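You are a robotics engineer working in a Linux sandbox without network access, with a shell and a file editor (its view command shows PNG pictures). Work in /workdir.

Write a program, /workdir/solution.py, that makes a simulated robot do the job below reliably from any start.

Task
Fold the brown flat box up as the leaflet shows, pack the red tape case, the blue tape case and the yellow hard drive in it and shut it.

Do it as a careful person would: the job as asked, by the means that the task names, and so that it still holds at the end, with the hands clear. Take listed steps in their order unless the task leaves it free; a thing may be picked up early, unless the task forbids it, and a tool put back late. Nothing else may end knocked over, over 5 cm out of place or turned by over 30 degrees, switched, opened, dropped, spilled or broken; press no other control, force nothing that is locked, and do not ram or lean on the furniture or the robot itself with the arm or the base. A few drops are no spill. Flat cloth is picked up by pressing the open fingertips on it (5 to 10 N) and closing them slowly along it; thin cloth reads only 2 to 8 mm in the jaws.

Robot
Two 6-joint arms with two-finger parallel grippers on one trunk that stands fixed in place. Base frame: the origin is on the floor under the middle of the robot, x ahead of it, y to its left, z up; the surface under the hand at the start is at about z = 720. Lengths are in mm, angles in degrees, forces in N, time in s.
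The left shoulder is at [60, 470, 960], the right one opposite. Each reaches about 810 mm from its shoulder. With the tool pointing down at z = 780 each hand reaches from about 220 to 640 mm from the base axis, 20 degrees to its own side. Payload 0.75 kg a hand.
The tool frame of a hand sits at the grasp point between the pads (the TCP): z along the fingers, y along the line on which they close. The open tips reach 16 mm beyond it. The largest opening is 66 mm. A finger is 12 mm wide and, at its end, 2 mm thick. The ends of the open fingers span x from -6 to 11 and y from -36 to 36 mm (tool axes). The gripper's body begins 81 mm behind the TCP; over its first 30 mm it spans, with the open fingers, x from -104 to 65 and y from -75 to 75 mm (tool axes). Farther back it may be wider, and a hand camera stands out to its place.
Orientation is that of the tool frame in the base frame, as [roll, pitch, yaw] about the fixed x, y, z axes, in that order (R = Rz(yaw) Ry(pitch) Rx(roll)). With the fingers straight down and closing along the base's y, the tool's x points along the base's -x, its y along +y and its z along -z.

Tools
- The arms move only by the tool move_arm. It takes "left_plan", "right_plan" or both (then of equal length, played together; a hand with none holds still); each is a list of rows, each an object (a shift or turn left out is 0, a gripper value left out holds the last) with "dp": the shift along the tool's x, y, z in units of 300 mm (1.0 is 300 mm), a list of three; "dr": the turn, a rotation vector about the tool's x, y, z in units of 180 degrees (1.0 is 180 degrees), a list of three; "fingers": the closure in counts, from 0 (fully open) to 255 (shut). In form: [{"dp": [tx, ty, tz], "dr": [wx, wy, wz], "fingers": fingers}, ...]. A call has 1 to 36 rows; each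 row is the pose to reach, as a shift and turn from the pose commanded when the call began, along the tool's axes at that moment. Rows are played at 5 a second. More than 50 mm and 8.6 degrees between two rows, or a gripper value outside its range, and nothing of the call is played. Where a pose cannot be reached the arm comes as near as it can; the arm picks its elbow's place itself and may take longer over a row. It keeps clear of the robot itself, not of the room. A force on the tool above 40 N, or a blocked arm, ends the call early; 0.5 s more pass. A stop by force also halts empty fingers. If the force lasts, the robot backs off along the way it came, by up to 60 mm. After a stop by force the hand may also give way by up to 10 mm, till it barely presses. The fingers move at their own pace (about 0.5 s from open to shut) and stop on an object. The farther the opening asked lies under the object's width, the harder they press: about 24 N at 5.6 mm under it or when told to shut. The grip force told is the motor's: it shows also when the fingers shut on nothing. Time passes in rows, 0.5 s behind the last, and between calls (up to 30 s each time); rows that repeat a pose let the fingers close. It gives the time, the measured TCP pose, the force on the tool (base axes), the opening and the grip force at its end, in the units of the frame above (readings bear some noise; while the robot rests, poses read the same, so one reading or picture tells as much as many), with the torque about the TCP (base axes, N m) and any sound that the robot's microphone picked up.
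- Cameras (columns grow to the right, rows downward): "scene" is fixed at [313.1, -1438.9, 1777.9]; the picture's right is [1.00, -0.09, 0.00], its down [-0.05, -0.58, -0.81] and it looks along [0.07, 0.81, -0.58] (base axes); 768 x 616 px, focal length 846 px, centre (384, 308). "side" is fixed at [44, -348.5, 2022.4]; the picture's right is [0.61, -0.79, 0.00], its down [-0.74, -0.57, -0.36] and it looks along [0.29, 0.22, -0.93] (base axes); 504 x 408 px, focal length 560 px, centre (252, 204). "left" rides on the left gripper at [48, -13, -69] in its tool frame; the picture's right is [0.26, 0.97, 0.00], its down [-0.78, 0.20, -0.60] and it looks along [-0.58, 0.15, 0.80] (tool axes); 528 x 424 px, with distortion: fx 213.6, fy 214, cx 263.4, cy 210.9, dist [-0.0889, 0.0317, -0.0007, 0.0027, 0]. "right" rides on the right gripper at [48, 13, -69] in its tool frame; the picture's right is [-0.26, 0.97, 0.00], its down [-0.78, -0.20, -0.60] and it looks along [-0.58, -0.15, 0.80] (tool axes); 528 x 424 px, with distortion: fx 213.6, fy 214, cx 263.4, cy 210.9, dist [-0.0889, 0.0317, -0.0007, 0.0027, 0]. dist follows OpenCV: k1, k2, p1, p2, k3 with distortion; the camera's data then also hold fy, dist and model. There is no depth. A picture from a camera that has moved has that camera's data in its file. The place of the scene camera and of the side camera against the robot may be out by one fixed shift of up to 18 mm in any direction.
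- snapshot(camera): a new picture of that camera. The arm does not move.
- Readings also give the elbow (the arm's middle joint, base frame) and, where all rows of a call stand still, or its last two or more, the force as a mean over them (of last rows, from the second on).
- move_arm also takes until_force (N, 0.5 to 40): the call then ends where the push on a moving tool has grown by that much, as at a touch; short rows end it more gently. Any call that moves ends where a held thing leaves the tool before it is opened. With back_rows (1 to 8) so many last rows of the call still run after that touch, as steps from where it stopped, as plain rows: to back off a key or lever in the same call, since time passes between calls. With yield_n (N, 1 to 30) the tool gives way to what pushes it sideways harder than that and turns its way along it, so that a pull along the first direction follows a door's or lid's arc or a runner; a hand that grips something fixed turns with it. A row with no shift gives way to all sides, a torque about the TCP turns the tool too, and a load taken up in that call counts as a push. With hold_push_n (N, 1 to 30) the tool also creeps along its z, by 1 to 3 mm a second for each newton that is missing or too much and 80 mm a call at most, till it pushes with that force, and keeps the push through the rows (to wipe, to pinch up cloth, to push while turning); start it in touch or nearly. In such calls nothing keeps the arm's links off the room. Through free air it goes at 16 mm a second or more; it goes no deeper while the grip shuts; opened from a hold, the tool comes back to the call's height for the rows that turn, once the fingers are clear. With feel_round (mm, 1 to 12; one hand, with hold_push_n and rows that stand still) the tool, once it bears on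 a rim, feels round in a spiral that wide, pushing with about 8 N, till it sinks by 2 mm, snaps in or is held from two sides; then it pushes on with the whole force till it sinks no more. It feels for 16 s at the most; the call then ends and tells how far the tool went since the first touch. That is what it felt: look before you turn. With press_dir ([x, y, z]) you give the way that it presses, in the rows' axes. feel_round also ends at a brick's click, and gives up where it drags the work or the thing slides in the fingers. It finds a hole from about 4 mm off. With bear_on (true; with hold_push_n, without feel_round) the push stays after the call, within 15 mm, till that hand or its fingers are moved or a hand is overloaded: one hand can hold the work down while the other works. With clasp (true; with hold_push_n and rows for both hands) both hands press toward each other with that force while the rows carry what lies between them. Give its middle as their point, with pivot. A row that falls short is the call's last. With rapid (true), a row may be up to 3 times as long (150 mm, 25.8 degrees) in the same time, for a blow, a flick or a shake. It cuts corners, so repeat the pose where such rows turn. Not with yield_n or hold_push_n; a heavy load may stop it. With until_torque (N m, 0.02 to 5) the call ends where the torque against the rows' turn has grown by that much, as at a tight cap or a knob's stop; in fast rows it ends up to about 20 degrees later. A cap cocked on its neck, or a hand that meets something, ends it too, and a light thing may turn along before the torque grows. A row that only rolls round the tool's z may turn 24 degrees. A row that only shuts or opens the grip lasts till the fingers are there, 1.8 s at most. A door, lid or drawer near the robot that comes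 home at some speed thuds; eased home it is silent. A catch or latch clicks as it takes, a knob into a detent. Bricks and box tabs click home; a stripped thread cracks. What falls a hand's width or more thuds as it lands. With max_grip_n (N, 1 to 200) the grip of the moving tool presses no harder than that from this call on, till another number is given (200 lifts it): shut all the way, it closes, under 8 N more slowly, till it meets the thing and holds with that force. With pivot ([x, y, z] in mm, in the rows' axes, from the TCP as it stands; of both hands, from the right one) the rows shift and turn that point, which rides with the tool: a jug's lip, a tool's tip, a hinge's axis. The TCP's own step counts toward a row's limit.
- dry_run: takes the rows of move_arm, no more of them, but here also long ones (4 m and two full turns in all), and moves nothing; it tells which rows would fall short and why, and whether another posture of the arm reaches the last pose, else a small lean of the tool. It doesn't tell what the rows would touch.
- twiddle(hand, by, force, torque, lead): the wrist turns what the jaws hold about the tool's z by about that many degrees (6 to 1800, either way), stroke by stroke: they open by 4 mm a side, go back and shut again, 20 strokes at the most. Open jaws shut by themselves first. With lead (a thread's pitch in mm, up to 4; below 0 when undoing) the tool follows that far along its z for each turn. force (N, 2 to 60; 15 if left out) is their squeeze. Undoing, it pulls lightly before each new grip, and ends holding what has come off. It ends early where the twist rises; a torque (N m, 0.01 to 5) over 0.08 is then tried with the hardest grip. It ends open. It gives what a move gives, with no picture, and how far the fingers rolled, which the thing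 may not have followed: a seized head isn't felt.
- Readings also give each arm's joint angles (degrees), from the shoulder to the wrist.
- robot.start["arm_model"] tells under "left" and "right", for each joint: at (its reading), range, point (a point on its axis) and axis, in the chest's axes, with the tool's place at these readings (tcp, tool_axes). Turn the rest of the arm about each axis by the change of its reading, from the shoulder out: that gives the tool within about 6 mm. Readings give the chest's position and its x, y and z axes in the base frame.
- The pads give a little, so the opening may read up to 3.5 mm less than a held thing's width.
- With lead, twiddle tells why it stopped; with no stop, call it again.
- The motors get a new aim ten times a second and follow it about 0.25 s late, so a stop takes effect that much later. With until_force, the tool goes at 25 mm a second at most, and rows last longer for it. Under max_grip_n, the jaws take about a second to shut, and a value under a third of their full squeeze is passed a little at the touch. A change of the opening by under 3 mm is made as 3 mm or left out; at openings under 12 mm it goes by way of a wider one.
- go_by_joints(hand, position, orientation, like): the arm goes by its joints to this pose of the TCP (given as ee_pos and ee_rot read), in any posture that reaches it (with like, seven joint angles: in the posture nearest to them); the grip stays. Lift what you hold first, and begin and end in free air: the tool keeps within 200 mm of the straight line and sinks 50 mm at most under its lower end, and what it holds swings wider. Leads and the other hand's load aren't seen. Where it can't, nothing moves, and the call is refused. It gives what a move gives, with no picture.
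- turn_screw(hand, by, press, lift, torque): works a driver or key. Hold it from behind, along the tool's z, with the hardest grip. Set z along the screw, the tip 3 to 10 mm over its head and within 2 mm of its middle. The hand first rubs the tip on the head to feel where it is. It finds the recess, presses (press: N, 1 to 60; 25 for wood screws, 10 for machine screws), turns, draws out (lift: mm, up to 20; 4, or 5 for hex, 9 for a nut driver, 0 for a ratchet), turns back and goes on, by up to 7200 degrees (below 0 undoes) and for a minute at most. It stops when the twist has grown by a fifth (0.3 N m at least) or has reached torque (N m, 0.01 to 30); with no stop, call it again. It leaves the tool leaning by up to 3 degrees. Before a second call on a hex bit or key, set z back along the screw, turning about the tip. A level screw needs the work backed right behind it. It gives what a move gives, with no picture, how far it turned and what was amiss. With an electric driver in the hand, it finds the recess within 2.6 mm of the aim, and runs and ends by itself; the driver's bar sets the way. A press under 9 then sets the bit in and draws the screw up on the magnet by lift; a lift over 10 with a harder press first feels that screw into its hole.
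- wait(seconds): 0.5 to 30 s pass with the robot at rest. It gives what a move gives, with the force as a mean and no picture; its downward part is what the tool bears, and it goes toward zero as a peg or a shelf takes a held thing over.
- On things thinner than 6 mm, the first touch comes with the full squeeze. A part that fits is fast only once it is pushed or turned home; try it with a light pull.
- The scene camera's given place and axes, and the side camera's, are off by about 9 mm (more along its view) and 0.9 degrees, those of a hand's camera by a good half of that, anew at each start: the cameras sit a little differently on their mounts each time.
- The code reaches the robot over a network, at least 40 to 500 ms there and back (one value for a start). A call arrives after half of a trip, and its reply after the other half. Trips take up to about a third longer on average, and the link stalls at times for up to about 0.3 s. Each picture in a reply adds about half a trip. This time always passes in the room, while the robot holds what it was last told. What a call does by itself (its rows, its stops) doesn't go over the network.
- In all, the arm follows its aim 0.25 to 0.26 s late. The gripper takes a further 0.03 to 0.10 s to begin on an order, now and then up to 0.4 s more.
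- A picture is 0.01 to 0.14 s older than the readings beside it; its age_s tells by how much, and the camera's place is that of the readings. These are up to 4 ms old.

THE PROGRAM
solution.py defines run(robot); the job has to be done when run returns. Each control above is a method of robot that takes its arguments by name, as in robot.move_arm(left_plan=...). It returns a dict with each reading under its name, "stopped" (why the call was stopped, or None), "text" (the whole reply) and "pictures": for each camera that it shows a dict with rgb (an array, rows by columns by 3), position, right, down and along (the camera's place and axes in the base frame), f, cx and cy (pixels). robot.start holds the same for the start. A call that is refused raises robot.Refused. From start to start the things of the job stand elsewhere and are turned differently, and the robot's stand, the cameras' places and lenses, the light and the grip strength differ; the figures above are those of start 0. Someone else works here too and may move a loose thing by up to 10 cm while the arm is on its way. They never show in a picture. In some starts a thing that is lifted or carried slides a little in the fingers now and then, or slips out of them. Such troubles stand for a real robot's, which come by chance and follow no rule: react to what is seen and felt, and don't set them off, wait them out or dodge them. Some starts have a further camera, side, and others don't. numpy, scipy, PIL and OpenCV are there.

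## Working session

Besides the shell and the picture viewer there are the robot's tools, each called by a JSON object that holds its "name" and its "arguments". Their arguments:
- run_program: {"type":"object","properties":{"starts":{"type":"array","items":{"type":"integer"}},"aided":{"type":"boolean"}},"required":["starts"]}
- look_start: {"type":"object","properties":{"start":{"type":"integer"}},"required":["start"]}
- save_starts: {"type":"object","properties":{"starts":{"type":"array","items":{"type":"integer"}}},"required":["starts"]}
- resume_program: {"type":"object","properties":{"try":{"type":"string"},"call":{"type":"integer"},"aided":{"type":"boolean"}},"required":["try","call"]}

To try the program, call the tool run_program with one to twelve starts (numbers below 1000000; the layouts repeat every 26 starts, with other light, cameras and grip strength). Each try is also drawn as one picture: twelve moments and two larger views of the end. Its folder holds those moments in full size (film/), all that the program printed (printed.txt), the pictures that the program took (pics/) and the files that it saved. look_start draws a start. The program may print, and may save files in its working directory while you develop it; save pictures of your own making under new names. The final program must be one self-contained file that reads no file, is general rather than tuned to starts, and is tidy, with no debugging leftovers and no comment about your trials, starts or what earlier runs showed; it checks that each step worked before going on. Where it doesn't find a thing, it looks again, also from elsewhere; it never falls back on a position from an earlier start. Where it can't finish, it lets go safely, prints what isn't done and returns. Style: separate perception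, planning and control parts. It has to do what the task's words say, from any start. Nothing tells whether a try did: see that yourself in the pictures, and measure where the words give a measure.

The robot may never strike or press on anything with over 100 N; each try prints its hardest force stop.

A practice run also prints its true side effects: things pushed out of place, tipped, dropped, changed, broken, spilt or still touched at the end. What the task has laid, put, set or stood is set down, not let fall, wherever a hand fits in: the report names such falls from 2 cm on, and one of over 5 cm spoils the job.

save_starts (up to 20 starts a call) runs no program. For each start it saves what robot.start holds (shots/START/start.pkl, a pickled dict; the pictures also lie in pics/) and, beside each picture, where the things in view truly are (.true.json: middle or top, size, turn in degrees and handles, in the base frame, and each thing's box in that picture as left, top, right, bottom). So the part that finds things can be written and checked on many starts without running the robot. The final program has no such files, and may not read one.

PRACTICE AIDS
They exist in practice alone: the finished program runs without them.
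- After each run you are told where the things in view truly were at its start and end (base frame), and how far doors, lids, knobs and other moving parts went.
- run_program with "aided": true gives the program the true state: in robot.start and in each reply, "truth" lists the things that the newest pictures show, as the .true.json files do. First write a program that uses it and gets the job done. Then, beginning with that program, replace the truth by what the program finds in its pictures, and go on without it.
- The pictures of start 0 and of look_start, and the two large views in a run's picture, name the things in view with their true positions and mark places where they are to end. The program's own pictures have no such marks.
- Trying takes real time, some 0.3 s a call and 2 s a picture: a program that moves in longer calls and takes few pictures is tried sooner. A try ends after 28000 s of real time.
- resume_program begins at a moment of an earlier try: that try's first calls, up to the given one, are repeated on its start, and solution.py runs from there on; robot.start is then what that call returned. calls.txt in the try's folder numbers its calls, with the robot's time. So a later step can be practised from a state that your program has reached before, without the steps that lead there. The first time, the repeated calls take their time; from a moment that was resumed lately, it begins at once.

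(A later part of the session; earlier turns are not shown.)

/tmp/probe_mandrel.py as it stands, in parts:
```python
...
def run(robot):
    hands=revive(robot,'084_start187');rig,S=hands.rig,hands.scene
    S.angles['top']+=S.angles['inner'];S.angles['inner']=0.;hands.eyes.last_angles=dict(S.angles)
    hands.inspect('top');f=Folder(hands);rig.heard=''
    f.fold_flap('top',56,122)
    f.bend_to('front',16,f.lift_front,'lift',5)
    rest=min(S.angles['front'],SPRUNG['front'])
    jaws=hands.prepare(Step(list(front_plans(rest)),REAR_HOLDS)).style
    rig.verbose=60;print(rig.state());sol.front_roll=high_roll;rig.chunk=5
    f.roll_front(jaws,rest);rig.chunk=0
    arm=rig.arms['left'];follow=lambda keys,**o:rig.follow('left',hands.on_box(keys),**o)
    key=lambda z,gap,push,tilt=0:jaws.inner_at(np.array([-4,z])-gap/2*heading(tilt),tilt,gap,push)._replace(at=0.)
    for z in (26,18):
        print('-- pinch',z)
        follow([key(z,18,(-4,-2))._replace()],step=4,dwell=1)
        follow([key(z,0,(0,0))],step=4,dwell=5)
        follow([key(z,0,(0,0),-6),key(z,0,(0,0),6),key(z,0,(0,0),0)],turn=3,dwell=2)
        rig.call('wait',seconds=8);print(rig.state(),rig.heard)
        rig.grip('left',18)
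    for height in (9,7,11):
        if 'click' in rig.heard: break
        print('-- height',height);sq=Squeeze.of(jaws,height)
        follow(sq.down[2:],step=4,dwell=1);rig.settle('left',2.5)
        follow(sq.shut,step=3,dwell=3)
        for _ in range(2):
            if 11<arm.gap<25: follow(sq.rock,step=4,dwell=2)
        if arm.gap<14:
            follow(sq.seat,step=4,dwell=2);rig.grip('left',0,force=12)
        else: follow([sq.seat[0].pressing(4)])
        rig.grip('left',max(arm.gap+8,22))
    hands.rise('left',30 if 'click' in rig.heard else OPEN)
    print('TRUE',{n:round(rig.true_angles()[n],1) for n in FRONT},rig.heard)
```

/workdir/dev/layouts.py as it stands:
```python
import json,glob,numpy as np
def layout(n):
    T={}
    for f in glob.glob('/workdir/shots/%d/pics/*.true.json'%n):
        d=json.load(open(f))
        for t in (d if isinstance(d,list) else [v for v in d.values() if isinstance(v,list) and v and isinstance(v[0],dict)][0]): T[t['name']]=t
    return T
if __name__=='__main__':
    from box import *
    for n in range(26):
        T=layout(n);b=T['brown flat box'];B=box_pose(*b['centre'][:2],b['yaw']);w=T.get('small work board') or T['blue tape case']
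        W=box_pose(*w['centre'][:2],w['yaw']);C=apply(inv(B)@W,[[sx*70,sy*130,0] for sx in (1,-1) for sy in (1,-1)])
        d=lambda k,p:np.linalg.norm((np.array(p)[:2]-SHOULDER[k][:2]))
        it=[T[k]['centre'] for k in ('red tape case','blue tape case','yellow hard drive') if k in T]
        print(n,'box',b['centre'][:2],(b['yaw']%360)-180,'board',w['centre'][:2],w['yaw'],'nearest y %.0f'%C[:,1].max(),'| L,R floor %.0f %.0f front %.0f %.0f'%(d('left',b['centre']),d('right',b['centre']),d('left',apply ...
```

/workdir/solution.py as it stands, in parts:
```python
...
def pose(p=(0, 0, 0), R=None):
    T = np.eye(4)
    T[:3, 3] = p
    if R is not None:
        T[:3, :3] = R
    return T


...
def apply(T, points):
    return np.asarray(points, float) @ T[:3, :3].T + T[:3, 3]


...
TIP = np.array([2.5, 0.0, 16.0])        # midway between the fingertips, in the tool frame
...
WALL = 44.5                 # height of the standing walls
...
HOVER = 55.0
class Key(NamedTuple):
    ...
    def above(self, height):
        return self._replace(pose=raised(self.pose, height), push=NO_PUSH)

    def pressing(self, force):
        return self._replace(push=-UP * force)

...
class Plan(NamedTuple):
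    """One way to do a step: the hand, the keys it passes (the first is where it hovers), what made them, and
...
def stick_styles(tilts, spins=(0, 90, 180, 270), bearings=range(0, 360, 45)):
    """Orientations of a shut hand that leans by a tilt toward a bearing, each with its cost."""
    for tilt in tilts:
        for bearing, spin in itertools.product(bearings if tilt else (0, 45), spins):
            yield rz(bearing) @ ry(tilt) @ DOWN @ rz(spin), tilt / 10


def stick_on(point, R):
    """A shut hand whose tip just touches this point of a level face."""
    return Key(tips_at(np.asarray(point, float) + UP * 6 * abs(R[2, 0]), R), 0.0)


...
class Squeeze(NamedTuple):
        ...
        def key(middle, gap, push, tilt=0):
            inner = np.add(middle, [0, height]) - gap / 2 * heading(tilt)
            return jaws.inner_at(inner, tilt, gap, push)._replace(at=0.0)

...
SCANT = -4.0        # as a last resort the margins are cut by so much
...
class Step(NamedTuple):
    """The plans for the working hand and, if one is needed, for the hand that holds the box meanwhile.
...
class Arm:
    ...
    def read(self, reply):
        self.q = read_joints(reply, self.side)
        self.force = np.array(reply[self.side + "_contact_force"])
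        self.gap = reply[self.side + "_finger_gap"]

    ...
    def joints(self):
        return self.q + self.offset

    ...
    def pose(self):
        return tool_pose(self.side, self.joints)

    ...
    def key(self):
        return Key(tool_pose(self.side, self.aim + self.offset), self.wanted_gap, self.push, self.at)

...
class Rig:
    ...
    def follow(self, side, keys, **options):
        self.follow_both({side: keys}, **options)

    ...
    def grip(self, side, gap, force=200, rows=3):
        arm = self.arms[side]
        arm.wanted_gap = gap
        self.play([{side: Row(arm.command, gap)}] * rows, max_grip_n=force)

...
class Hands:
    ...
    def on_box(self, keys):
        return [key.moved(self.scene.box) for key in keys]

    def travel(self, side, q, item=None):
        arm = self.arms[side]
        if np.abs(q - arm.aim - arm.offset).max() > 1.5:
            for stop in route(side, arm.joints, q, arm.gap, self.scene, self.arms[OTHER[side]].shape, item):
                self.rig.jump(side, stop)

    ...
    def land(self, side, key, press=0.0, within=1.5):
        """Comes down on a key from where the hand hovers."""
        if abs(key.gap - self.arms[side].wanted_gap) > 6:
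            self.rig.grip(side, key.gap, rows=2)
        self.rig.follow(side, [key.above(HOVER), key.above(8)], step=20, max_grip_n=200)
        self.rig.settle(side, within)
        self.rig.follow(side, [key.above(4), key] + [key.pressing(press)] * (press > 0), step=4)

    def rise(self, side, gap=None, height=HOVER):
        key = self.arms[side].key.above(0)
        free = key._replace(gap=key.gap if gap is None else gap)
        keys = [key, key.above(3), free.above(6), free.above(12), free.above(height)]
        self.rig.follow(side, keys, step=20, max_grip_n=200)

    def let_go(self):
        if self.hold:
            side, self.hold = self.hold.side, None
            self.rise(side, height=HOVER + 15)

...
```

```bash
cd /workdir; sed -n 1,38p src/70_hands.py; sed -n '/def prepare/,/def inspect/p' src/70_hands.py | head -120; grep -n "^def \|^class \|    def " src/55_choice.py
```

```text
# ======================================================================================================
# Control: the moves that all steps share
# ======================================================================================================

class Hands:
    """Going to the work, landing, looking, holding the box down and sliding it."""

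    def __init__(self, rig, eyes, scene):
        self.rig, self.eyes, self.scene = rig, eyes, scene
        self.arms = rig.arms
        self.hold = None        # the plan of the hand that holds the box down
        self.board_home = None  # where the work board belongs, while it is drawn aside

    def on_box(self, keys):
        return [key.moved(self.scene.box) for key in keys]

    def travel(self, side, q, item=None):
        arm = self.arms[side]
        if np.abs(q - arm.aim - arm.offset).max() > 1.5:
            for stop in route(side, arm.joints, q, arm.gap, self.scene, self.arms[OTHER[side]].shape, item):
                self.rig.jump(side, stop)

    def park(self, side):
        self.travel(side, joints_for(side, PARK[side]))

    def clear_of(self, choice):
        """Parks the other hand if it is idle and in the way of a plan."""
        other = OTHER[choice.plan.side]
        if not (self.hold and self.hold.side == other) and choice.shape.distance_to_arm(self.arms[other].shape) < 55:
            self.park(other)

    def go_to(self, choice, item=None):
        """Takes a hand to where its plan hovers."""
        self.clear_of(choice)
        self.travel(choice.plan.side, choice.joints[0], item)

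    def prepare(self, step, *later):
        """Makes room for a step, and if it can for later ones too; sets the holding hand and brings the working
        one over its work. Gives that hand's plan."""
        moves, looks = 0, 0
        while moves < 5 and looks < 5:
            pick = self.pick(step, SCANT)
            cramped = not pick or pick.room < (2 if moves == 0 else 0 if moves < 3 else SCANT)
            if cramped and self.rearrange(step, later, last_resort=not pick):
                moves += 1
                continue
            if not pick:
                raise OutOfReach("no hand can get at the work")
            planned, looks = self.scene.pose_of(step.item), looks + 1
            if not (pick.hold and pick.hold.plan is self.hold):
                self.let_go()
                if pick.hold and not self.take_hold(pick.hold, planned, looks > 2):
                    continue
            if self.arrive(pick.work, planned, step.item, looks > 2):
                return pick.work.plan
            self.let_go()
        raise Mishap("things do not stay where they are seen")

    def rearrange(self, step, later, last_resort):
        """Moves something to give a step more room. Tells whether there was such a move."""
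        if later and self.make_room(room_for(self.scene, [step, *later])):
            return True
        rating = room_for(self.scene, [step])
        return self.make_room(rating) or last_resort and (self.make_room(rating, SCANT) or self.draw_board_aside(step))

    def arrive(self, choice, planned, item=None, trusting=False):
        """Takes a hand over its work and looks. Tells whether the box, or the item, is still where it was.

        If the box cannot be made out from there, it is looked at from elsewhere, unless that has just been done.
        """
        self.go_to(choice, item)
        views = self.eyes.views_of(apply(self.arms[choice.plan.side].pose, TIP + [0, 0, HOVER]))
        if item and not self.eyes.place_item(item, views) and not trusting:
            self.find_item(item)
            return False
        if not item and not self.eyes.check_box(views) and not trusting:
            self.inspect()
            return False
        distance, angle = apart(planned, self.scene.pose_of(item))
        return distance < 14 and angle < (8 if item else 4)

    def take_hold(self, choice, planned, trusting):
        if not self.arrive(choice, planned, trusting=trusting):
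            return False
        self.land(choice.plan.side, self.on_box(choice.plan.keys)[-1], press=HOLD, within=4)
        self.hold = choice.plan
        return True

    def find_room(self, scene, rating, least=0.0):
        grips = list(wall_grip_plans(scene))
        return better_place(scene, rating, self.with_travel(grips or FLOOR_HANDLES), bool(grips), least)

    def make_room(self, rating, least=0.0):
        """Slides the box to the nearest place that a rating gives enough room. Tells whether there is one."""
        found = self.find_room(self.scene, rating, least)
        if found:
            way, choice = found
            self.let_go()
            if self.arrive(choice, self.scene.box):
                key = choice.plan.keys[1]
                self.slide_box(choice.plan.side, key, way, press=0 if key.gap else HOLD)
        return bool(found)

    def slide_box(self, side, key, way, press):
        self.land(side, key.moved(self.scene.box), press=press, within=3)
        if not press:
            self.rig.grip(side, 0)
        keys = [key.pressing(press).moved(lying(place)) for place in way]
        self.rig.follow(side, keys, step=16, turn=4, fingers=False)
        self.scene.move_box(lying(way[-1]))
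        self.rig.grip(side, key.gap, rows=2)
        self.rise(side)
        self.inspect()

    def drag(self, name, shift, touches, force):
        """Sets a hand on an item or beside it, and draws along what it presses on."""
        plan = self.prepare(drag_step(name, shift, touches))
        start = plan.style.moved(self.scene.items[name])
        self.land(plan.side, start, press=force, within=2)
        self.rig.follow(plan.side, [start.moved(pose(shift)).pressing(force)], step=6)
        self.rise(plan.side)

    def board_at_home(self):
        return not self.board_home or apart(self.board_home.pose, self.scene.bystanders["board"].pose)[0] < 25

    def draw_board_aside(self, step):
        """Where the work board leaves a step no room, it is drawn aside for a while. Tells whether that helps."""
        scene = self.scene
        if step.item or not self.board_at_home() or len(scene.on_board()) < 2:
            return False
        for shift in board_shifts(scene):
            there = copy.deepcopy(scene)
            there.move_board(pose(shift))
            if self.find_room(there, room_for(there, [step])):
                self.board_home = self.board_home or scene.bystanders["board"]
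                self.draw_board(self.board_home.pose[:3, 3] + shift)
                return True
        return False

    def draw_board(self, goal):
        """Draws the work board toward a goal, with the fingers astride one item. Another shows how far it has come."""
        scene, names = self.scene, self.scene.on_board()
        if len(names) < 2:
            raise Mishap("the work board cannot be made out")
        shift = goal - scene.bystanders["board"].pose[:3, 3]
        handle = max(names, key=lambda name: bool(self.pick(drag_step(name, shift, board_grips()), SCANT)))
        witness = [name for name in names if name != handle][-1]
        self.find_item(witness)
        self.drag(handle, shift, board_grips(), BOARD_DRAG)
        scene.move_board(pose(shift))
        expected = scene.items[witness]
        self.find_item(witness)
        seen, scene.items[witness] = scene.items[witness], expected
        scene.move_board(lying(place_of(seen)) @ inv(lying(place_of(expected))))


11:def joint_ways(side, poses):
18:def joint_room(ways):
26:def air_room(shape, scene, item=None):
35:class Choice(NamedTuple):
43:    def score(self):
47:class Options:
50:    def __init__(self, plans, scene):
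58:    def skin(self, index):
67:    def ranked(self, scene, needed=0.0, item=None):
89:class Step(NamedTuple):
100:    def plans(self, scene):
103:    def headroom(self, scene):
107:def lid_lift_step(scene):
113:def drag_step(name, shift, touches):
117:class Pick(NamedTuple):
123:class Chooser:
126:    def __init__(self, step, scene):
131:    def pick(self, scene, needed=0.0):
156:    def hand_gap(self, work, hold):
163:def box_room(scene, places):
171:def ways_for_box(scene, turning):
193:def route(side, start, goal, gap, scene, other, item=None):
197:    def room_at(way):
202:    def room_along(way):
207:    def lifted(q, height):
227:def room_for(scene, steps):
231:    def room_at(place, needed):
242:def room_beside(scene, block):
244:    def room_at(place, needed):
251:def better_place(scene, room_at, handles, turning, least=0.0):
255:    def handle_for(way):
258:        def carried(plan):
275:def nearer_place(scene, name):
283:    def free(shift):
287:    def reach(shift):
294:def board_shifts(scene):
307:def middle_of(scene, names):
312:def view_plans(scene, target, creases, shunned):
325:def survey_choices(scene, side, count):
```

```bash
cd /workdir; sed -n 35,161p src/55_choice.py; grep -n "def pick" -A8 src/70_hands.py;  grep -n "def with_travel" -A8 src/70_hands.py
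```

```text
class Choice(NamedTuple):
    """A plan with the box in a certain place."""
    plan: Plan
    room: float         # the least margin to any limit
    joints: np.ndarray
    shape: ArmShape

    @property
    def score(self):
        return min(self.room, COMFORT) - self.plan.cost


class Options:
    """Plans to choose from. What does not depend on the box's place is worked out once."""

    def __init__(self, plans, scene):
        self.plans, self.panels = list(plans), replace(scene, box=np.eye(4)).panel_blocks
        longest = max(len(plan.keys) for plan in self.plans)
        padded = [(plan.keys + plan.keys[-1:] * longest)[:longest] for plan in self.plans]
        self.poses = np.array([[key.pose for key in keys] for keys in padded])
        self.sides, self.costs = (np.array(column) for column in zip(*((plan.side, plan.cost) for plan in self.plans)))
        self.skin = functools.cache(self.skin)

    def skin(self, index):
        """Along a plan, in the box's frame: the fingers, the palm, the fingertips that press down, and the margin
        to the table and the panels."""
        plan = self.plans[index]
        fingers, palm = hand_skin(plan.side, self.poses[index, :len(plan.keys)], [key.gap for key in plan.keys])
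        tips = np.array([apply(key.pose, TIP + [0, key.at, 0]) for key in plan.keys])
        gaps = [block.distance(np.vstack([fingers, palm])).min() for block in self.panels(plan.avoid)]
        return fingers, palm, tips[tips[:, 2] < 8], min(4 * (palm[:, 2].min() - 3.5), 3 * (min(gaps, default=99) - 6))

    def ranked(self, scene, needed=0.0, item=None):
        """The choices that leave at least the needed room, the best first."""
        ways = np.zeros((*self.poses.shape[:2], 6))
        for side in set(self.sides):
            ways[self.sides == side] = joint_ways(side, scene.box @ self.poses[self.sides == side])
        rooms = joint_room(ways)
        hopes = self.costs - np.minimum(rooms, COMFORT)
        queue = sorted((hopes[index], index, None) for index in np.flatnonzero(rooms >= needed))
        while queue:
            _, index, choice = heapq.heappop(queue)
            if choice:
                yield choice
            elif self.skin(index)[-1] >= needed:
                (fingers, palm, feet, room), plan = self.skin(index), self.plans[index]
                way = ways[index, :len(plan.keys)]
                shape = ArmShape(apply(scene.box, fingers), apply(scene.box, palm), link_points(plan.side, way))
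                footing = apply(scene.box, feet)[:, 0].min(initial=np.inf) - scene.edge - 10
                choice = Choice(plan, min(room, rooms[index], footing, air_room(shape, scene, item)), way, shape)
                if choice.room >= needed:
                    heapq.heappush(queue, (-choice.score, index, choice))


class Step(NamedTuple):
    """The plans for the working hand and, if one is needed, for the hand that holds the box meanwhile.

    For taking an item, 'work' is a function that makes the plans from the scene. 'swept' holds points of the
    box's frame that panels pass on their way up; they must not lie under the robot's stand.
    """
    work: object
    hold: list = ()
    item: str = None
    swept: np.ndarray = np.zeros((0, 3))

    def plans(self, scene):
        return self.work(scene) if callable(self.work) else self.work

    def headroom(self, scene):
        return STAND.distance(apply(scene.box, self.swept)).min(initial=np.inf) - 8


def lid_lift_step(scene):
    rest = scene.angles["back"]
    swept = np.vstack([rim({**scene.angles, "back": turn}, carried_by("back")) for turn in np.linspace(rest, 90, 16)])
    return Step(list(lid_lift_plans(rest)), PACKED_HOLDS if scene.packed else HOLDS, swept=swept)


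def drag_step(name, shift, touches):
    return Step(lambda there: list(drag_plans(there, name, shift, touches)), item=name)


class Pick(NamedTuple):
    work: Choice
    hold: Choice        # None in a step for one hand
    room: float


class Chooser:
    """Picks the plans for a step, wherever the box may be put."""

    def __init__(self, step, scene):
        self.step, self.works, self.hand_gaps = step, Options(step.plans(scene), scene), {}
        holds = {side: [plan for plan in step.hold if plan.side == side] for side in SIDES}
        self.holds = {side: Options(plans, scene) for side, plans in holds.items() if plans}

    def pick(self, scene, needed=0.0):
        """The best work and hold that leave at least the needed room; None if there are none."""
        if (headroom := self.step.headroom(scene)) < needed:
            return None
        works = Options(self.step.plans(scene), scene) if callable(self.step.work) else self.works
        holds = {side: options.ranked(scene, needed) for side, options in self.holds.items()}
        best, best_score = None, -np.inf
        for work in itertools.islice(works.ranked(scene, needed, self.step.item), 10):
            other = OTHER[work.plan.side]
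            if not holds:
                return Pick(work, None, min(work.room, headroom))
            if work.score <= best_score:
                break
            holds[other], these = itertools.tee(holds.get(other, ()))
            for hold in these:
                if hold.score - work.plan.cost <= best_score:
                    break
                cost = work.plan.cost + hold.plan.cost
                room = min(work.room, hold.room, headroom, COMFORT, self.hand_gap(work, hold) - 22)
                if room >= max(needed, best_score + cost):
                    room = min(room, work.shape.links_distance(hold.shape) - 18)
                if room >= needed and room - cost > best_score:
                    best, best_score = Pick(work, hold, room), room - cost
        return best

    def hand_gap(self, work, hold):
        pair = id(work.plan), id(hold.plan)
        if pair not in self.hand_gaps:
            self.hand_gaps[pair] = least_distance(work.shape.hand, hold.shape.hand)
        return self.hand_gaps[pair]

149:    def pick(self, step, needed=0.0):
150-        """Picks the plans of a step, keeping the present hold if it will do. None if there are none."""
151-        step = step._replace(work=self.with_travel(step.plans(self.scene)))
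152-        keeping = any(plan is self.hold for plan in step.hold)
153-        return (keeping and Chooser(step._replace(hold=[self.hold]), self.scene).pick(self.scene, 3)
154-                or Chooser(step, self.scene).pick(self.scene, needed))
155-
156-    def prepare(self, step, *later):
157-        """Makes room for a step, and if it can for later ones too; sets the holding hand and brings the working
142:    def with_travel(self, plans):
143-        """The same plans, dearer by the way that each hand has to go."""
144-        def way(plan):
145-            distance, angle = apart(self.arms[plan.side].pose, self.scene.box @ plan.keys[0].pose)
146-            return min(distance / 150 + angle / 30, 3.0)
147-        return [plan._replace(cost=plan.cost + way(plan)) for plan in plans]
148-
149-    def pick(self, step, needed=0.0):
150-        """Picks the plans of a step, keeping the present hold if it will do. None if there are none."""
```

```bash
cd /workdir; python3 - <<'EOF'
s=open('/tmp/probe_mandrel.py').read()
i=s.index("    for z in (26,18):");j=s.index("    hands.rise('left',30")
new='''    rig.verbose=60
    for z in (26,18):
        print('-- pinch',z)
        follow([key(z,18,(-4,-2))],step=4,dwell=1)
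        follow([key(z,0,(0,0)),key(z,0,(0,0),-6),key(z,0,(0,0),6),key(z,0,(0,0),0)],step=4,turn=3,dwell=2)
        rig.grip('left',18)
    for z,amp in ((24,12),(16,10)):
        if 'click' in rig.heard: break
        print('-- shear',z)
        follow([key(z,22,(0,-2),-amp)],step=4,dwell=1)
        follow([key(z,0,(0,0),-amp)],step=4,dwell=4)
        for t in (0,amp,amp+10): follow([key(z,0,(4,-14),t)],turn=3,dwell=2)
        follow([key(z,0,(0,-8),0)],turn=4)
        rig.grip('left',20)
    if 'click' not in rig.heard:
        print('-- press')
        follow([key(12,20,(0,-2))],step=4,dwell=1);follow([key(12,0,(0,0))],step=4,dwell=4);rig.grip('left',0,force=12)
        here=Plan('left',[key(12,9,(0,0))]*2)
        presses=[Plan('right',[k.above(HOVER),k],cost,None) for x in (55,-55,70,-70) for R,cost in stick_styles((0,22,38),spins=(0,90,180,270)) for k in [stick_on([x,-71,WALL+2],R)]]
        pick=hands.pick(Step(presses,[here]),SCANT);print('room',pick.room,pick.work.plan.cost,apply(pick.work.plan.keys[-1].pose,TIP),pick.work.plan.keys[-1].pose[:3,:3].round(2).tolist())
        hands.let_go();hands.travel('right',pick.work.joints[0])
        k=hands.on_box(pick.work.plan.keys)[-1];hands.land('right',k,press=12,within=2)
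        for F in (20,27,33):
            rig.follow('right',[k.pressing(F)],dwell=2)
            if 'click' in rig.heard: break
        hands.rise('right');rig.grip('left',22)
'''
open('/tmp/probe_shear.py','w').write(s[:i]+new+s[j:])
EOF
cp /tmp/probe_shear.py solution.py
```

```text
(no output)
```

{"name": "resume_program", "arguments": {"try": "083_start187", "call": 359, "aided": true}}

```text
start 187: the program ran to its end; ended at 744 s after 92 calls; force stops 0; side effects: masters is still touched; masters front is still touched; masters inner is still touched; picture: runs/089_start187/film.png
truly, at the start (base frame, mm): brown flat box middle [481.0, -235.0, 721.0], turned 154.0 degrees; red tape case middle [437.0, 91.0, 740.0], turned -158.0 degrees; brown flat box inside top [481.0, -236.0, 723.0], turned 154.0 degrees; blue tape case middle [405.0, 170.0, 740.0], turned -158.0 degrees; yellow hard drive middle [373.0, 248.0, 740.0], turned -158.0 degrees; brown flat box right side middle [371.0, -181.0, 721.0], turned to 0.0 degrees (shut 90.0, open 0.0); brown flat box right front ear middle [415.0, -91.0, 721.0], turned to -0.0 degrees (shut 90.0, open 0.0); small work board middle [405.0, 170.0, 726.0], turned -158.0 degrees; brown flat box front wall middle [524.0, -147.0, 721.0], turned to -0.0 degrees (shut 90.0, open 0.0); brown flat box wall top middle [535.0, -124.0, 721.0], turned to -0.0 degrees (shut 90.0, open 0.0); brown flat box right back ear middle [328.0, -269.0, 721.0], turned to 0.0 degrees (shut 90.0, open 0.0); brown flat box inner wall middle [546.0, -102.0, 721.0], turned to 0.0 degrees (shut 90.0, open 0.0); brown flat box back wall middle [438.0, -323.0, 721.0], turned to -0.0 degrees (shut 90.0, open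 0.0); brown flat box right lid wing middle [295.0, -360.0, 721.0], turned to 0.0 degrees (shut 90.0, open 0.0); brown flat box left side middle [592.0, -289.0, 721.0], turned to 0.0 degrees (shut 90.0, open 0.0); brown flat box left front ear middle [636.0, -198.0, 721.0], turned to -0.0 degrees (shut 90.0, open 0.0)
truly, at the end (base frame, mm): brown flat box middle [341.0, -108.0, 721.0], turned 168.0 degrees; red tape case middle [437.0, 91.0, 740.0], turned -158.0 degrees; brown flat box inside top [341.0, -110.0, 723.0], turned 168.0 degrees; blue tape case middle [405.0, 170.0, 740.0], turned -158.0 degrees; yellow hard drive middle [373.0, 248.0, 740.0], turned -158.0 degrees; brown flat box wall top middle [357.0, -37.0, 766.0], turned to 57.5 degrees (shut 90.0, open 0.0); brown flat box inner wall middle [356.0, -40.0, 747.0], turned to 121.7 degrees (shut 90.0, open 0.0); brown flat box front wall middle [357.0, -34.0, 743.0], turned to 90.7 degrees (shut 90.0, open 0.0); brown flat box left back ear middle [399.0, -202.0, 742.0], turned to 76.7 degrees (shut 90.0, open 0.0); brown flat box back wall middle [320.0, -204.0, 721.0], turned to 0.1 degrees (shut 90.0, open 0.0); brown flat box right front ear middle [284.0, -21.0, 743.0], turned to 89.9 degrees (shut 90.0, open 0.0); brown flat box left side middle [439.0, -130.0, 743.0], turned to 92.1 degrees (shut 90.0, open 0.0); brown flat box left front ear middle [429.0, -53.0, 742.0], turned to 89.9 degrees (shut 90.0, open 0.0); brown flat box right back ear middle [248.0, -169.0, 743.0], turned to 75.6 degrees (shut 90.0, open 0.0); brown flat box right side middle [242.0, -87.0, 743.0], turned to 90.2 degrees (shut 90.0, open 0.0); brown flat box lid middle [300.0, -295.0, 722.0], turned to -0.1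 degrees (shut 90.0, open 0.0)
truly, parts that move: brown flat box right side turns from 90 (shut) to 0 (open) degrees: 0 at the start, 0 to 90.2 on the way, 90.2 at the end; brown flat box right front ear turns from 90 (shut) to 0 (open) degrees: -0 at the start, -0 to 90 on the way, 89.9 at the end; brown flat box front wall turns from 90 (shut) to 0 (open) degrees: -0 at the start, -0.1 to 90.7 on the way, 90.7 at the end; brown flat box wall top turns from 90 (shut) to 0 (open) degrees: -0 at the start, -0 to 57.5 on the way, 57.5 at the end; brown flat box right back ear turns from 90 (shut) to 0 (open) degrees: 0 at the start, 0 to 75.7 on the way, 75.6 at the end; brown flat box inner wall turns from 90 (shut) to 0 (open) degrees: 0 at the start, 0 to 132.6 on the way, 121.7 at the end; brown flat box back wall turns from 90 (shut) to 0 (open) degrees: -0 at the start, -0.2 to 0.3 on the way, 0.1 at the end; brown flat box right lid wing turns from 90 (shut) to 0 (open) degrees: 0 at the start, 0 to 0 on the way, 0 at the end
```

```bash
cd /workdir; cp versions/v3.py solution.py; cut -c1-170 $(ls -d runs/*_start187 | tail -1)/printed.txt | tail -n +5| head -90
```

```text
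55 check True ERR[-1.  3.  0.] moved 3
64 t699 *fr=23(27) *to=78(70)   
B344,-110,168 fr=27 in=62 ls=92
71 l4 [-2 -136 27][-2 -80 62] F[4 -3 2] g66/0 
72 l1 [-1 -132 28][0 -77 64] F[-1 1 -2] g66/0 
73 l1 [-2 -135 30][-2 -79 65] F[-4 3 -3] g66/0 
74 l5 [-1 -109 17][-1 -54 53] F[3 -6 2] g66/1 fr=33
75 l5 [-3 -82 32][-2 -38 82] F[-1 -4 2] g66/1 fr=84
76 l1 [-1 -79 25][-1 -38 77] F[-1 -5 3] g66/0 fr=90
77 l4 [-2 -79 24][-1 -53 55] F[0 -4 1] g40/1 B342,-111,168 in=77
TEXT 78 stopped in row 5 (left hand): the held thing left the tool; the commanded pose is now the measured one
78 l5 [-3 -78 32][-2 -64 40] F[2 -3 3] g16/6 to=17 in=128
-- pinch 26
81 l5 [-3 -77 32][-3 -59 32] F[4 -5 5] g17/2 in=133
82 l11 [-3 -76 32][-3 -65 33] F[-4 8 0] g11/24 to=38 in=129
83 l3 [-3 -79 35][-3 -60 35] F[-4 8 0] g19/4 fr=87 to=26 in=120
-- pinch 18
TEXT 84 stopped in row 3 (left hand): the held thing left the tool; the commanded pose is now the measured one
84 l3 [0 -77 21][0 -58 21] F[-2 2 2] g18/2 fr=90 in=130
87 l11 [0 -76 20][0 -68 20] F[-1 5 0] g8/31 to=56 in=123
88 l3 [-1 -79 21][-1 -61 21] F[-1 5 -2] g18/2 to=44 in=120
-- shear 24
89 l3 [0 -82 22][0 -59 27] F[-5 10 -2] g23/2 to=39 in=116
90 l5 [1 -76 24][1 -65 26] F[0 6 0] g11/33 to=43 in=128
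91 l6 [0 -76 24][0 -68 24] F[4 2 16] g8/33 B341,-108,168 to=57 in=122 rs=90
Traceback (most recent call last):
  File "/workdir/dev/harness.py", line 128, in run
    try: main(robot)
         ~~~~^^^^^^^
  File "solution.py", line 36, in run
    for t in (0,amp,amp+10): follow([key(z,0,(4,-14),t)],turn=3,dwell=2)
                             ~~~~~~^^^^^^^^^^^^^^^^^^^^^^^^^^^^^^^^^^^^^
  File "solution.py", line 23, in <lambda>
    arm=rig.arms['left'];follow=lambda keys,**o:rig.follow('left',hands.on_box(keys),**o)
                                                ~~~~~~~~~~^^^^^^^^^^^^^^^^^^^^^^^^^^^^^^^
  File "/workdir/dev/sol.py", line 2309, in follow
    self.follow_both({side: keys}, **options)
    ~~~~~~~~~~~~~~~~^^^^^^^^^^^^^^^^^^^^^^^^^
  File "/workdir/dev/sol.py", line 2319, in follow_both
    rows.append({arm.side: arm.row_for(last.toward(key, t), fingers) for arm, last, key in legs})
                           ~~~~~~~~~~~^^^^^^^^^^^^^^^^^^^^^^^^^^^^^^
  File "/workdir/dev/sol.py", line 2234, in row_for
    raise Mishap(f"a pose is out of the {self.side} hand's reach")
sol.Mishap: a pose is out of the left hand's reach
                                                                                                                                                                          
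```

```bash
cd /workdir; sed -i 's/for z,amp in ((24,12),(16,10)):/for z,amp in ():/' /tmp/probe_shear.py; cp /tmp/probe_shear.py solution.py
```

```text
(no output)
```

{"name": "resume_program", "arguments": {"try": "083_start187", "call": 359, "aided": true}}

```text
start 187: the program ran to its end; ended at 736 s after 87 calls; force stops 0; side effects: masters is still touched; masters front is still touched; masters inner is still touched; picture: runs/090_start187/film.png
truly, at the start (base frame, mm): brown flat box middle [481.0, -235.0, 721.0], turned 154.0 degrees; red tape case middle [437.0, 91.0, 740.0], turned -158.0 degrees; brown flat box inside top [481.0, -236.0, 723.0], turned 154.0 degrees; blue tape case middle [405.0, 170.0, 740.0], turned -158.0 degrees; yellow hard drive middle [373.0, 248.0, 740.0], turned -158.0 degrees; brown flat box right side middle [371.0, -181.0, 721.0], turned to 0.0 degrees (shut 90.0, open 0.0); brown flat box right front ear middle [415.0, -91.0, 721.0], turned to -0.0 degrees (shut 90.0, open 0.0); small work board middle [405.0, 170.0, 726.0], turned -158.0 degrees; brown flat box front wall middle [524.0, -147.0, 721.0], turned to -0.0 degrees (shut 90.0, open 0.0); brown flat box wall top middle [535.0, -124.0, 721.0], turned to -0.0 degrees (shut 90.0, open 0.0); brown flat box right back ear middle [328.0, -269.0, 721.0], turned to 0.0 degrees (shut 90.0, open 0.0); brown flat box inner wall middle [546.0, -102.0, 721.0], turned to 0.0 degrees (shut 90.0, open 0.0); brown flat box back wall middle [438.0, -323.0, 721.0], turned to -0.0 degrees (shut 90.0, open 0.0); brown flat box right lid wing middle [295.0, -360.0, 721.0], turned to 0.0 degrees (shut 90.0, open 0.0); brown flat box left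 side middle [592.0, -289.0, 721.0], turned to 0.0 degrees (shut 90.0, open 0.0); brown flat box left front ear middle [636.0, -198.0, 721.0], turned to -0.0 degrees (shut 90.0, open 0.0)
truly, at the end (base frame, mm): brown flat box middle [343.0, -109.0, 722.0], turned 168.0 degrees; red tape case middle [437.0, 91.0, 740.0], turned -158.0 degrees; brown flat box inside top [342.0, -111.0, 724.0], turned 168.0 degrees; blue tape case middle [405.0, 170.0, 740.0], turned -158.0 degrees; yellow hard drive middle [373.0, 248.0, 740.0], turned -158.0 degrees; brown flat box inner wall middle [357.0, -41.0, 748.0], turned to 121.3 degrees (shut 90.0, open 0.0); brown flat box front wall middle [358.0, -35.0, 744.0], turned to 90.7 degrees (shut 90.0, open 0.0); brown flat box wall top middle [357.0, -38.0, 767.0], turned to 57.8 degrees (shut 90.0, open 0.0); brown flat box left back ear middle [402.0, -202.0, 742.0], turned to 76.7 degrees (shut 90.0, open 0.0); brown flat box back wall middle [323.0, -205.0, 721.0], turned to 0.6 degrees (shut 90.0, open 0.0); brown flat box right front ear middle [284.0, -23.0, 744.0], turned to 90.0 degrees (shut 90.0, open 0.0); brown flat box left front ear middle [429.0, -52.0, 743.0], turned to 90.0 degrees (shut 90.0, open 0.0); brown flat box left side middle [441.0, -130.0, 744.0], turned to 92.1 degrees (shut 90.0, open 0.0); brown flat box right back ear middle [250.0, -171.0, 743.0], turned to 75.6 degrees (shut 90.0, open 0.0); brown flat box right side middle [243.0, -89.0, 744.0], turned to 90.1 degrees (shut 90.0, open 0.0); brown flat box lid middle [304.0, -297.0, 722.0], turned to -0.2 degrees (shut 90.0, open 0.0)
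truly, parts that move: brown flat box right side turns from 90 (shut) to 0 (open) degrees: 0 at the start, 0 to 90.1 on the way, 90.1 at the end; brown flat box right front ear turns from 90 (shut) to 0 (open) degrees: -0 at the start, -0 to 90 on the way, 90 at the end; brown flat box front wall turns from 90 (shut) to 0 (open) degrees: -0 at the start, -0.1 to 90.7 on the way, 90.7 at the end; brown flat box wall top turns from 90 (shut) to 0 (open) degrees: -0 at the start, -0 to 57.8 on the way, 57.8 at the end; brown flat box right back ear turns from 90 (shut) to 0 (open) degrees: 0 at the start, 0 to 75.7 on the way, 75.6 at the end; brown flat box inner wall turns from 90 (shut) to 0 (open) degrees: 0 at the start, 0 to 132.8 on the way, 121.3 at the end; brown flat box back wall turns from 90 (shut) to 0 (open) degrees: -0 at the start, -0.3 to 0.6 on the way, 0.6 at the end; brown flat box right lid wing turns from 90 (shut) to 0 (open) degrees: 0 at the start, 0 to 0 on the way, 0 at the end
```

```bash
cd /workdir; cp versions/v3.py solution.py; cut -c1-190 $(ls -d runs/*_start187 | tail -1)/printed.txt | sed -n '/pinch 26/,$p'| head -60
```

```text
-- pinch 26
78 l5 [-2 -77 32][-1 -60 32] F[1 -3 3] g18/4 
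79 l11 [-2 -76 32][-1 -65 32] F[-2 5 1] g11/24 to=37 in=129
80 l3 [-2 -78 34][-2 -60 34] F[0 5 0] g18/2 to=26 in=122
-- pinch 18
81 l3 [-1 -77 19][0 -58 20] F[2 -4 7] g19/2 to=29 in=131
82 l11 [0 -76 19][0 -68 19] F[-5 10 -3] g8/33 fr=91 to=56 in=123
83 l3 [-1 -80 21][0 -61 21] F[-4 10 -3] g19/2 to=44 in=121
-- press
84 l3 [0 -81 13][1 -63 13] F[-1 4 4] g19/2 in=126
85 l5 [1 -76 13][1 -68 13] F[1 1 -7] g8/32 B343,-109,168 to=56 in=123
86 l3 [1 -76 14][1 -68 14] F[-2 5 -7] g8/14 
Traceback (most recent call last):
  File "/workdir/dev/harness.py", line 128, in run
    try: main(robot)
         ~~~~^^^^^^^
  File "solution.py", line 44, in run
    pick=hands.pick(Step(presses,[here]),SCANT);print('room',pick.room,pick.work.plan.cost,apply(pick.work.plan.keys[-1].pose,TIP),pick.work.plan.keys[-1].pose[:3,:3].round(2).tolist())
                                                             ^^^^^^^^^
AttributeError: 'NoneType' object has no attribute 'room'
                                                                                                                                                                                              
```

```bash
cd /workdir; cp versions/v3.py solution.py; md5sum solution.py runs/083_start*/solution.py | awk '{print $1}' | sort | uniq -c; python3 -m py_compile solution.py && echo compiles; grep -n "^import\|^from" solution.py; echo "--- file access / aids / leftovers:"; grep -n -i "open(\|pickle\|imread\|imwrite\|truth\|harness\|np.load\|np.save\|TODO\|debug" solution.py; echo "--- outcomes in the last unaided batch:"; for d in $(ls -d runs/083_start* | sort -t t -k3 -n); do echo "$d: $(tail -1 $d/printed.txt | cut -c1-110)"; done
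```

```text
     13 9992f65dd1e08d3c19e31abfed0111e6
compiles
6:import contextlib
7:import copy
8:import functools
9:import heapq
10:import itertools
11:import re
12:from dataclasses import dataclass, field, replace
13:from typing import NamedTuple
15:import cv2
16:import numpy as np
17:from scipy.ndimage import maximum_filter
18:from scipy.optimize import least_squares
19:from scipy.spatial.distance import cdist
20:from scipy.spatial.transform import Rotation
--- file access / aids / leftovers:
--- outcomes in the last unaided batch:
runs/083_start147: The box is folded, packed and shut.
runs/083_start151: The box is folded, packed and shut.
runs/083_start159: The box is folded, packed and shut.
runs/083_start164: The box is folded, packed and shut.
runs/083_start166: The box is folded, packed and shut.
runs/083_start170: The box is folded, packed and shut.
runs/083_start172: The box is folded, packed and shut.
runs/083_start173: The box is folded, packed and shut.
runs/083_start177: The box is folded, packed and shut.
runs/083_start178: The box is folded, packed and shut.
runs/083_start183: The box is folded, packed and shut.
runs/083_start187: Stopped: could not lock the front wall. Not done: lock the front wall, bend the lid's flaps, square the back e
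```

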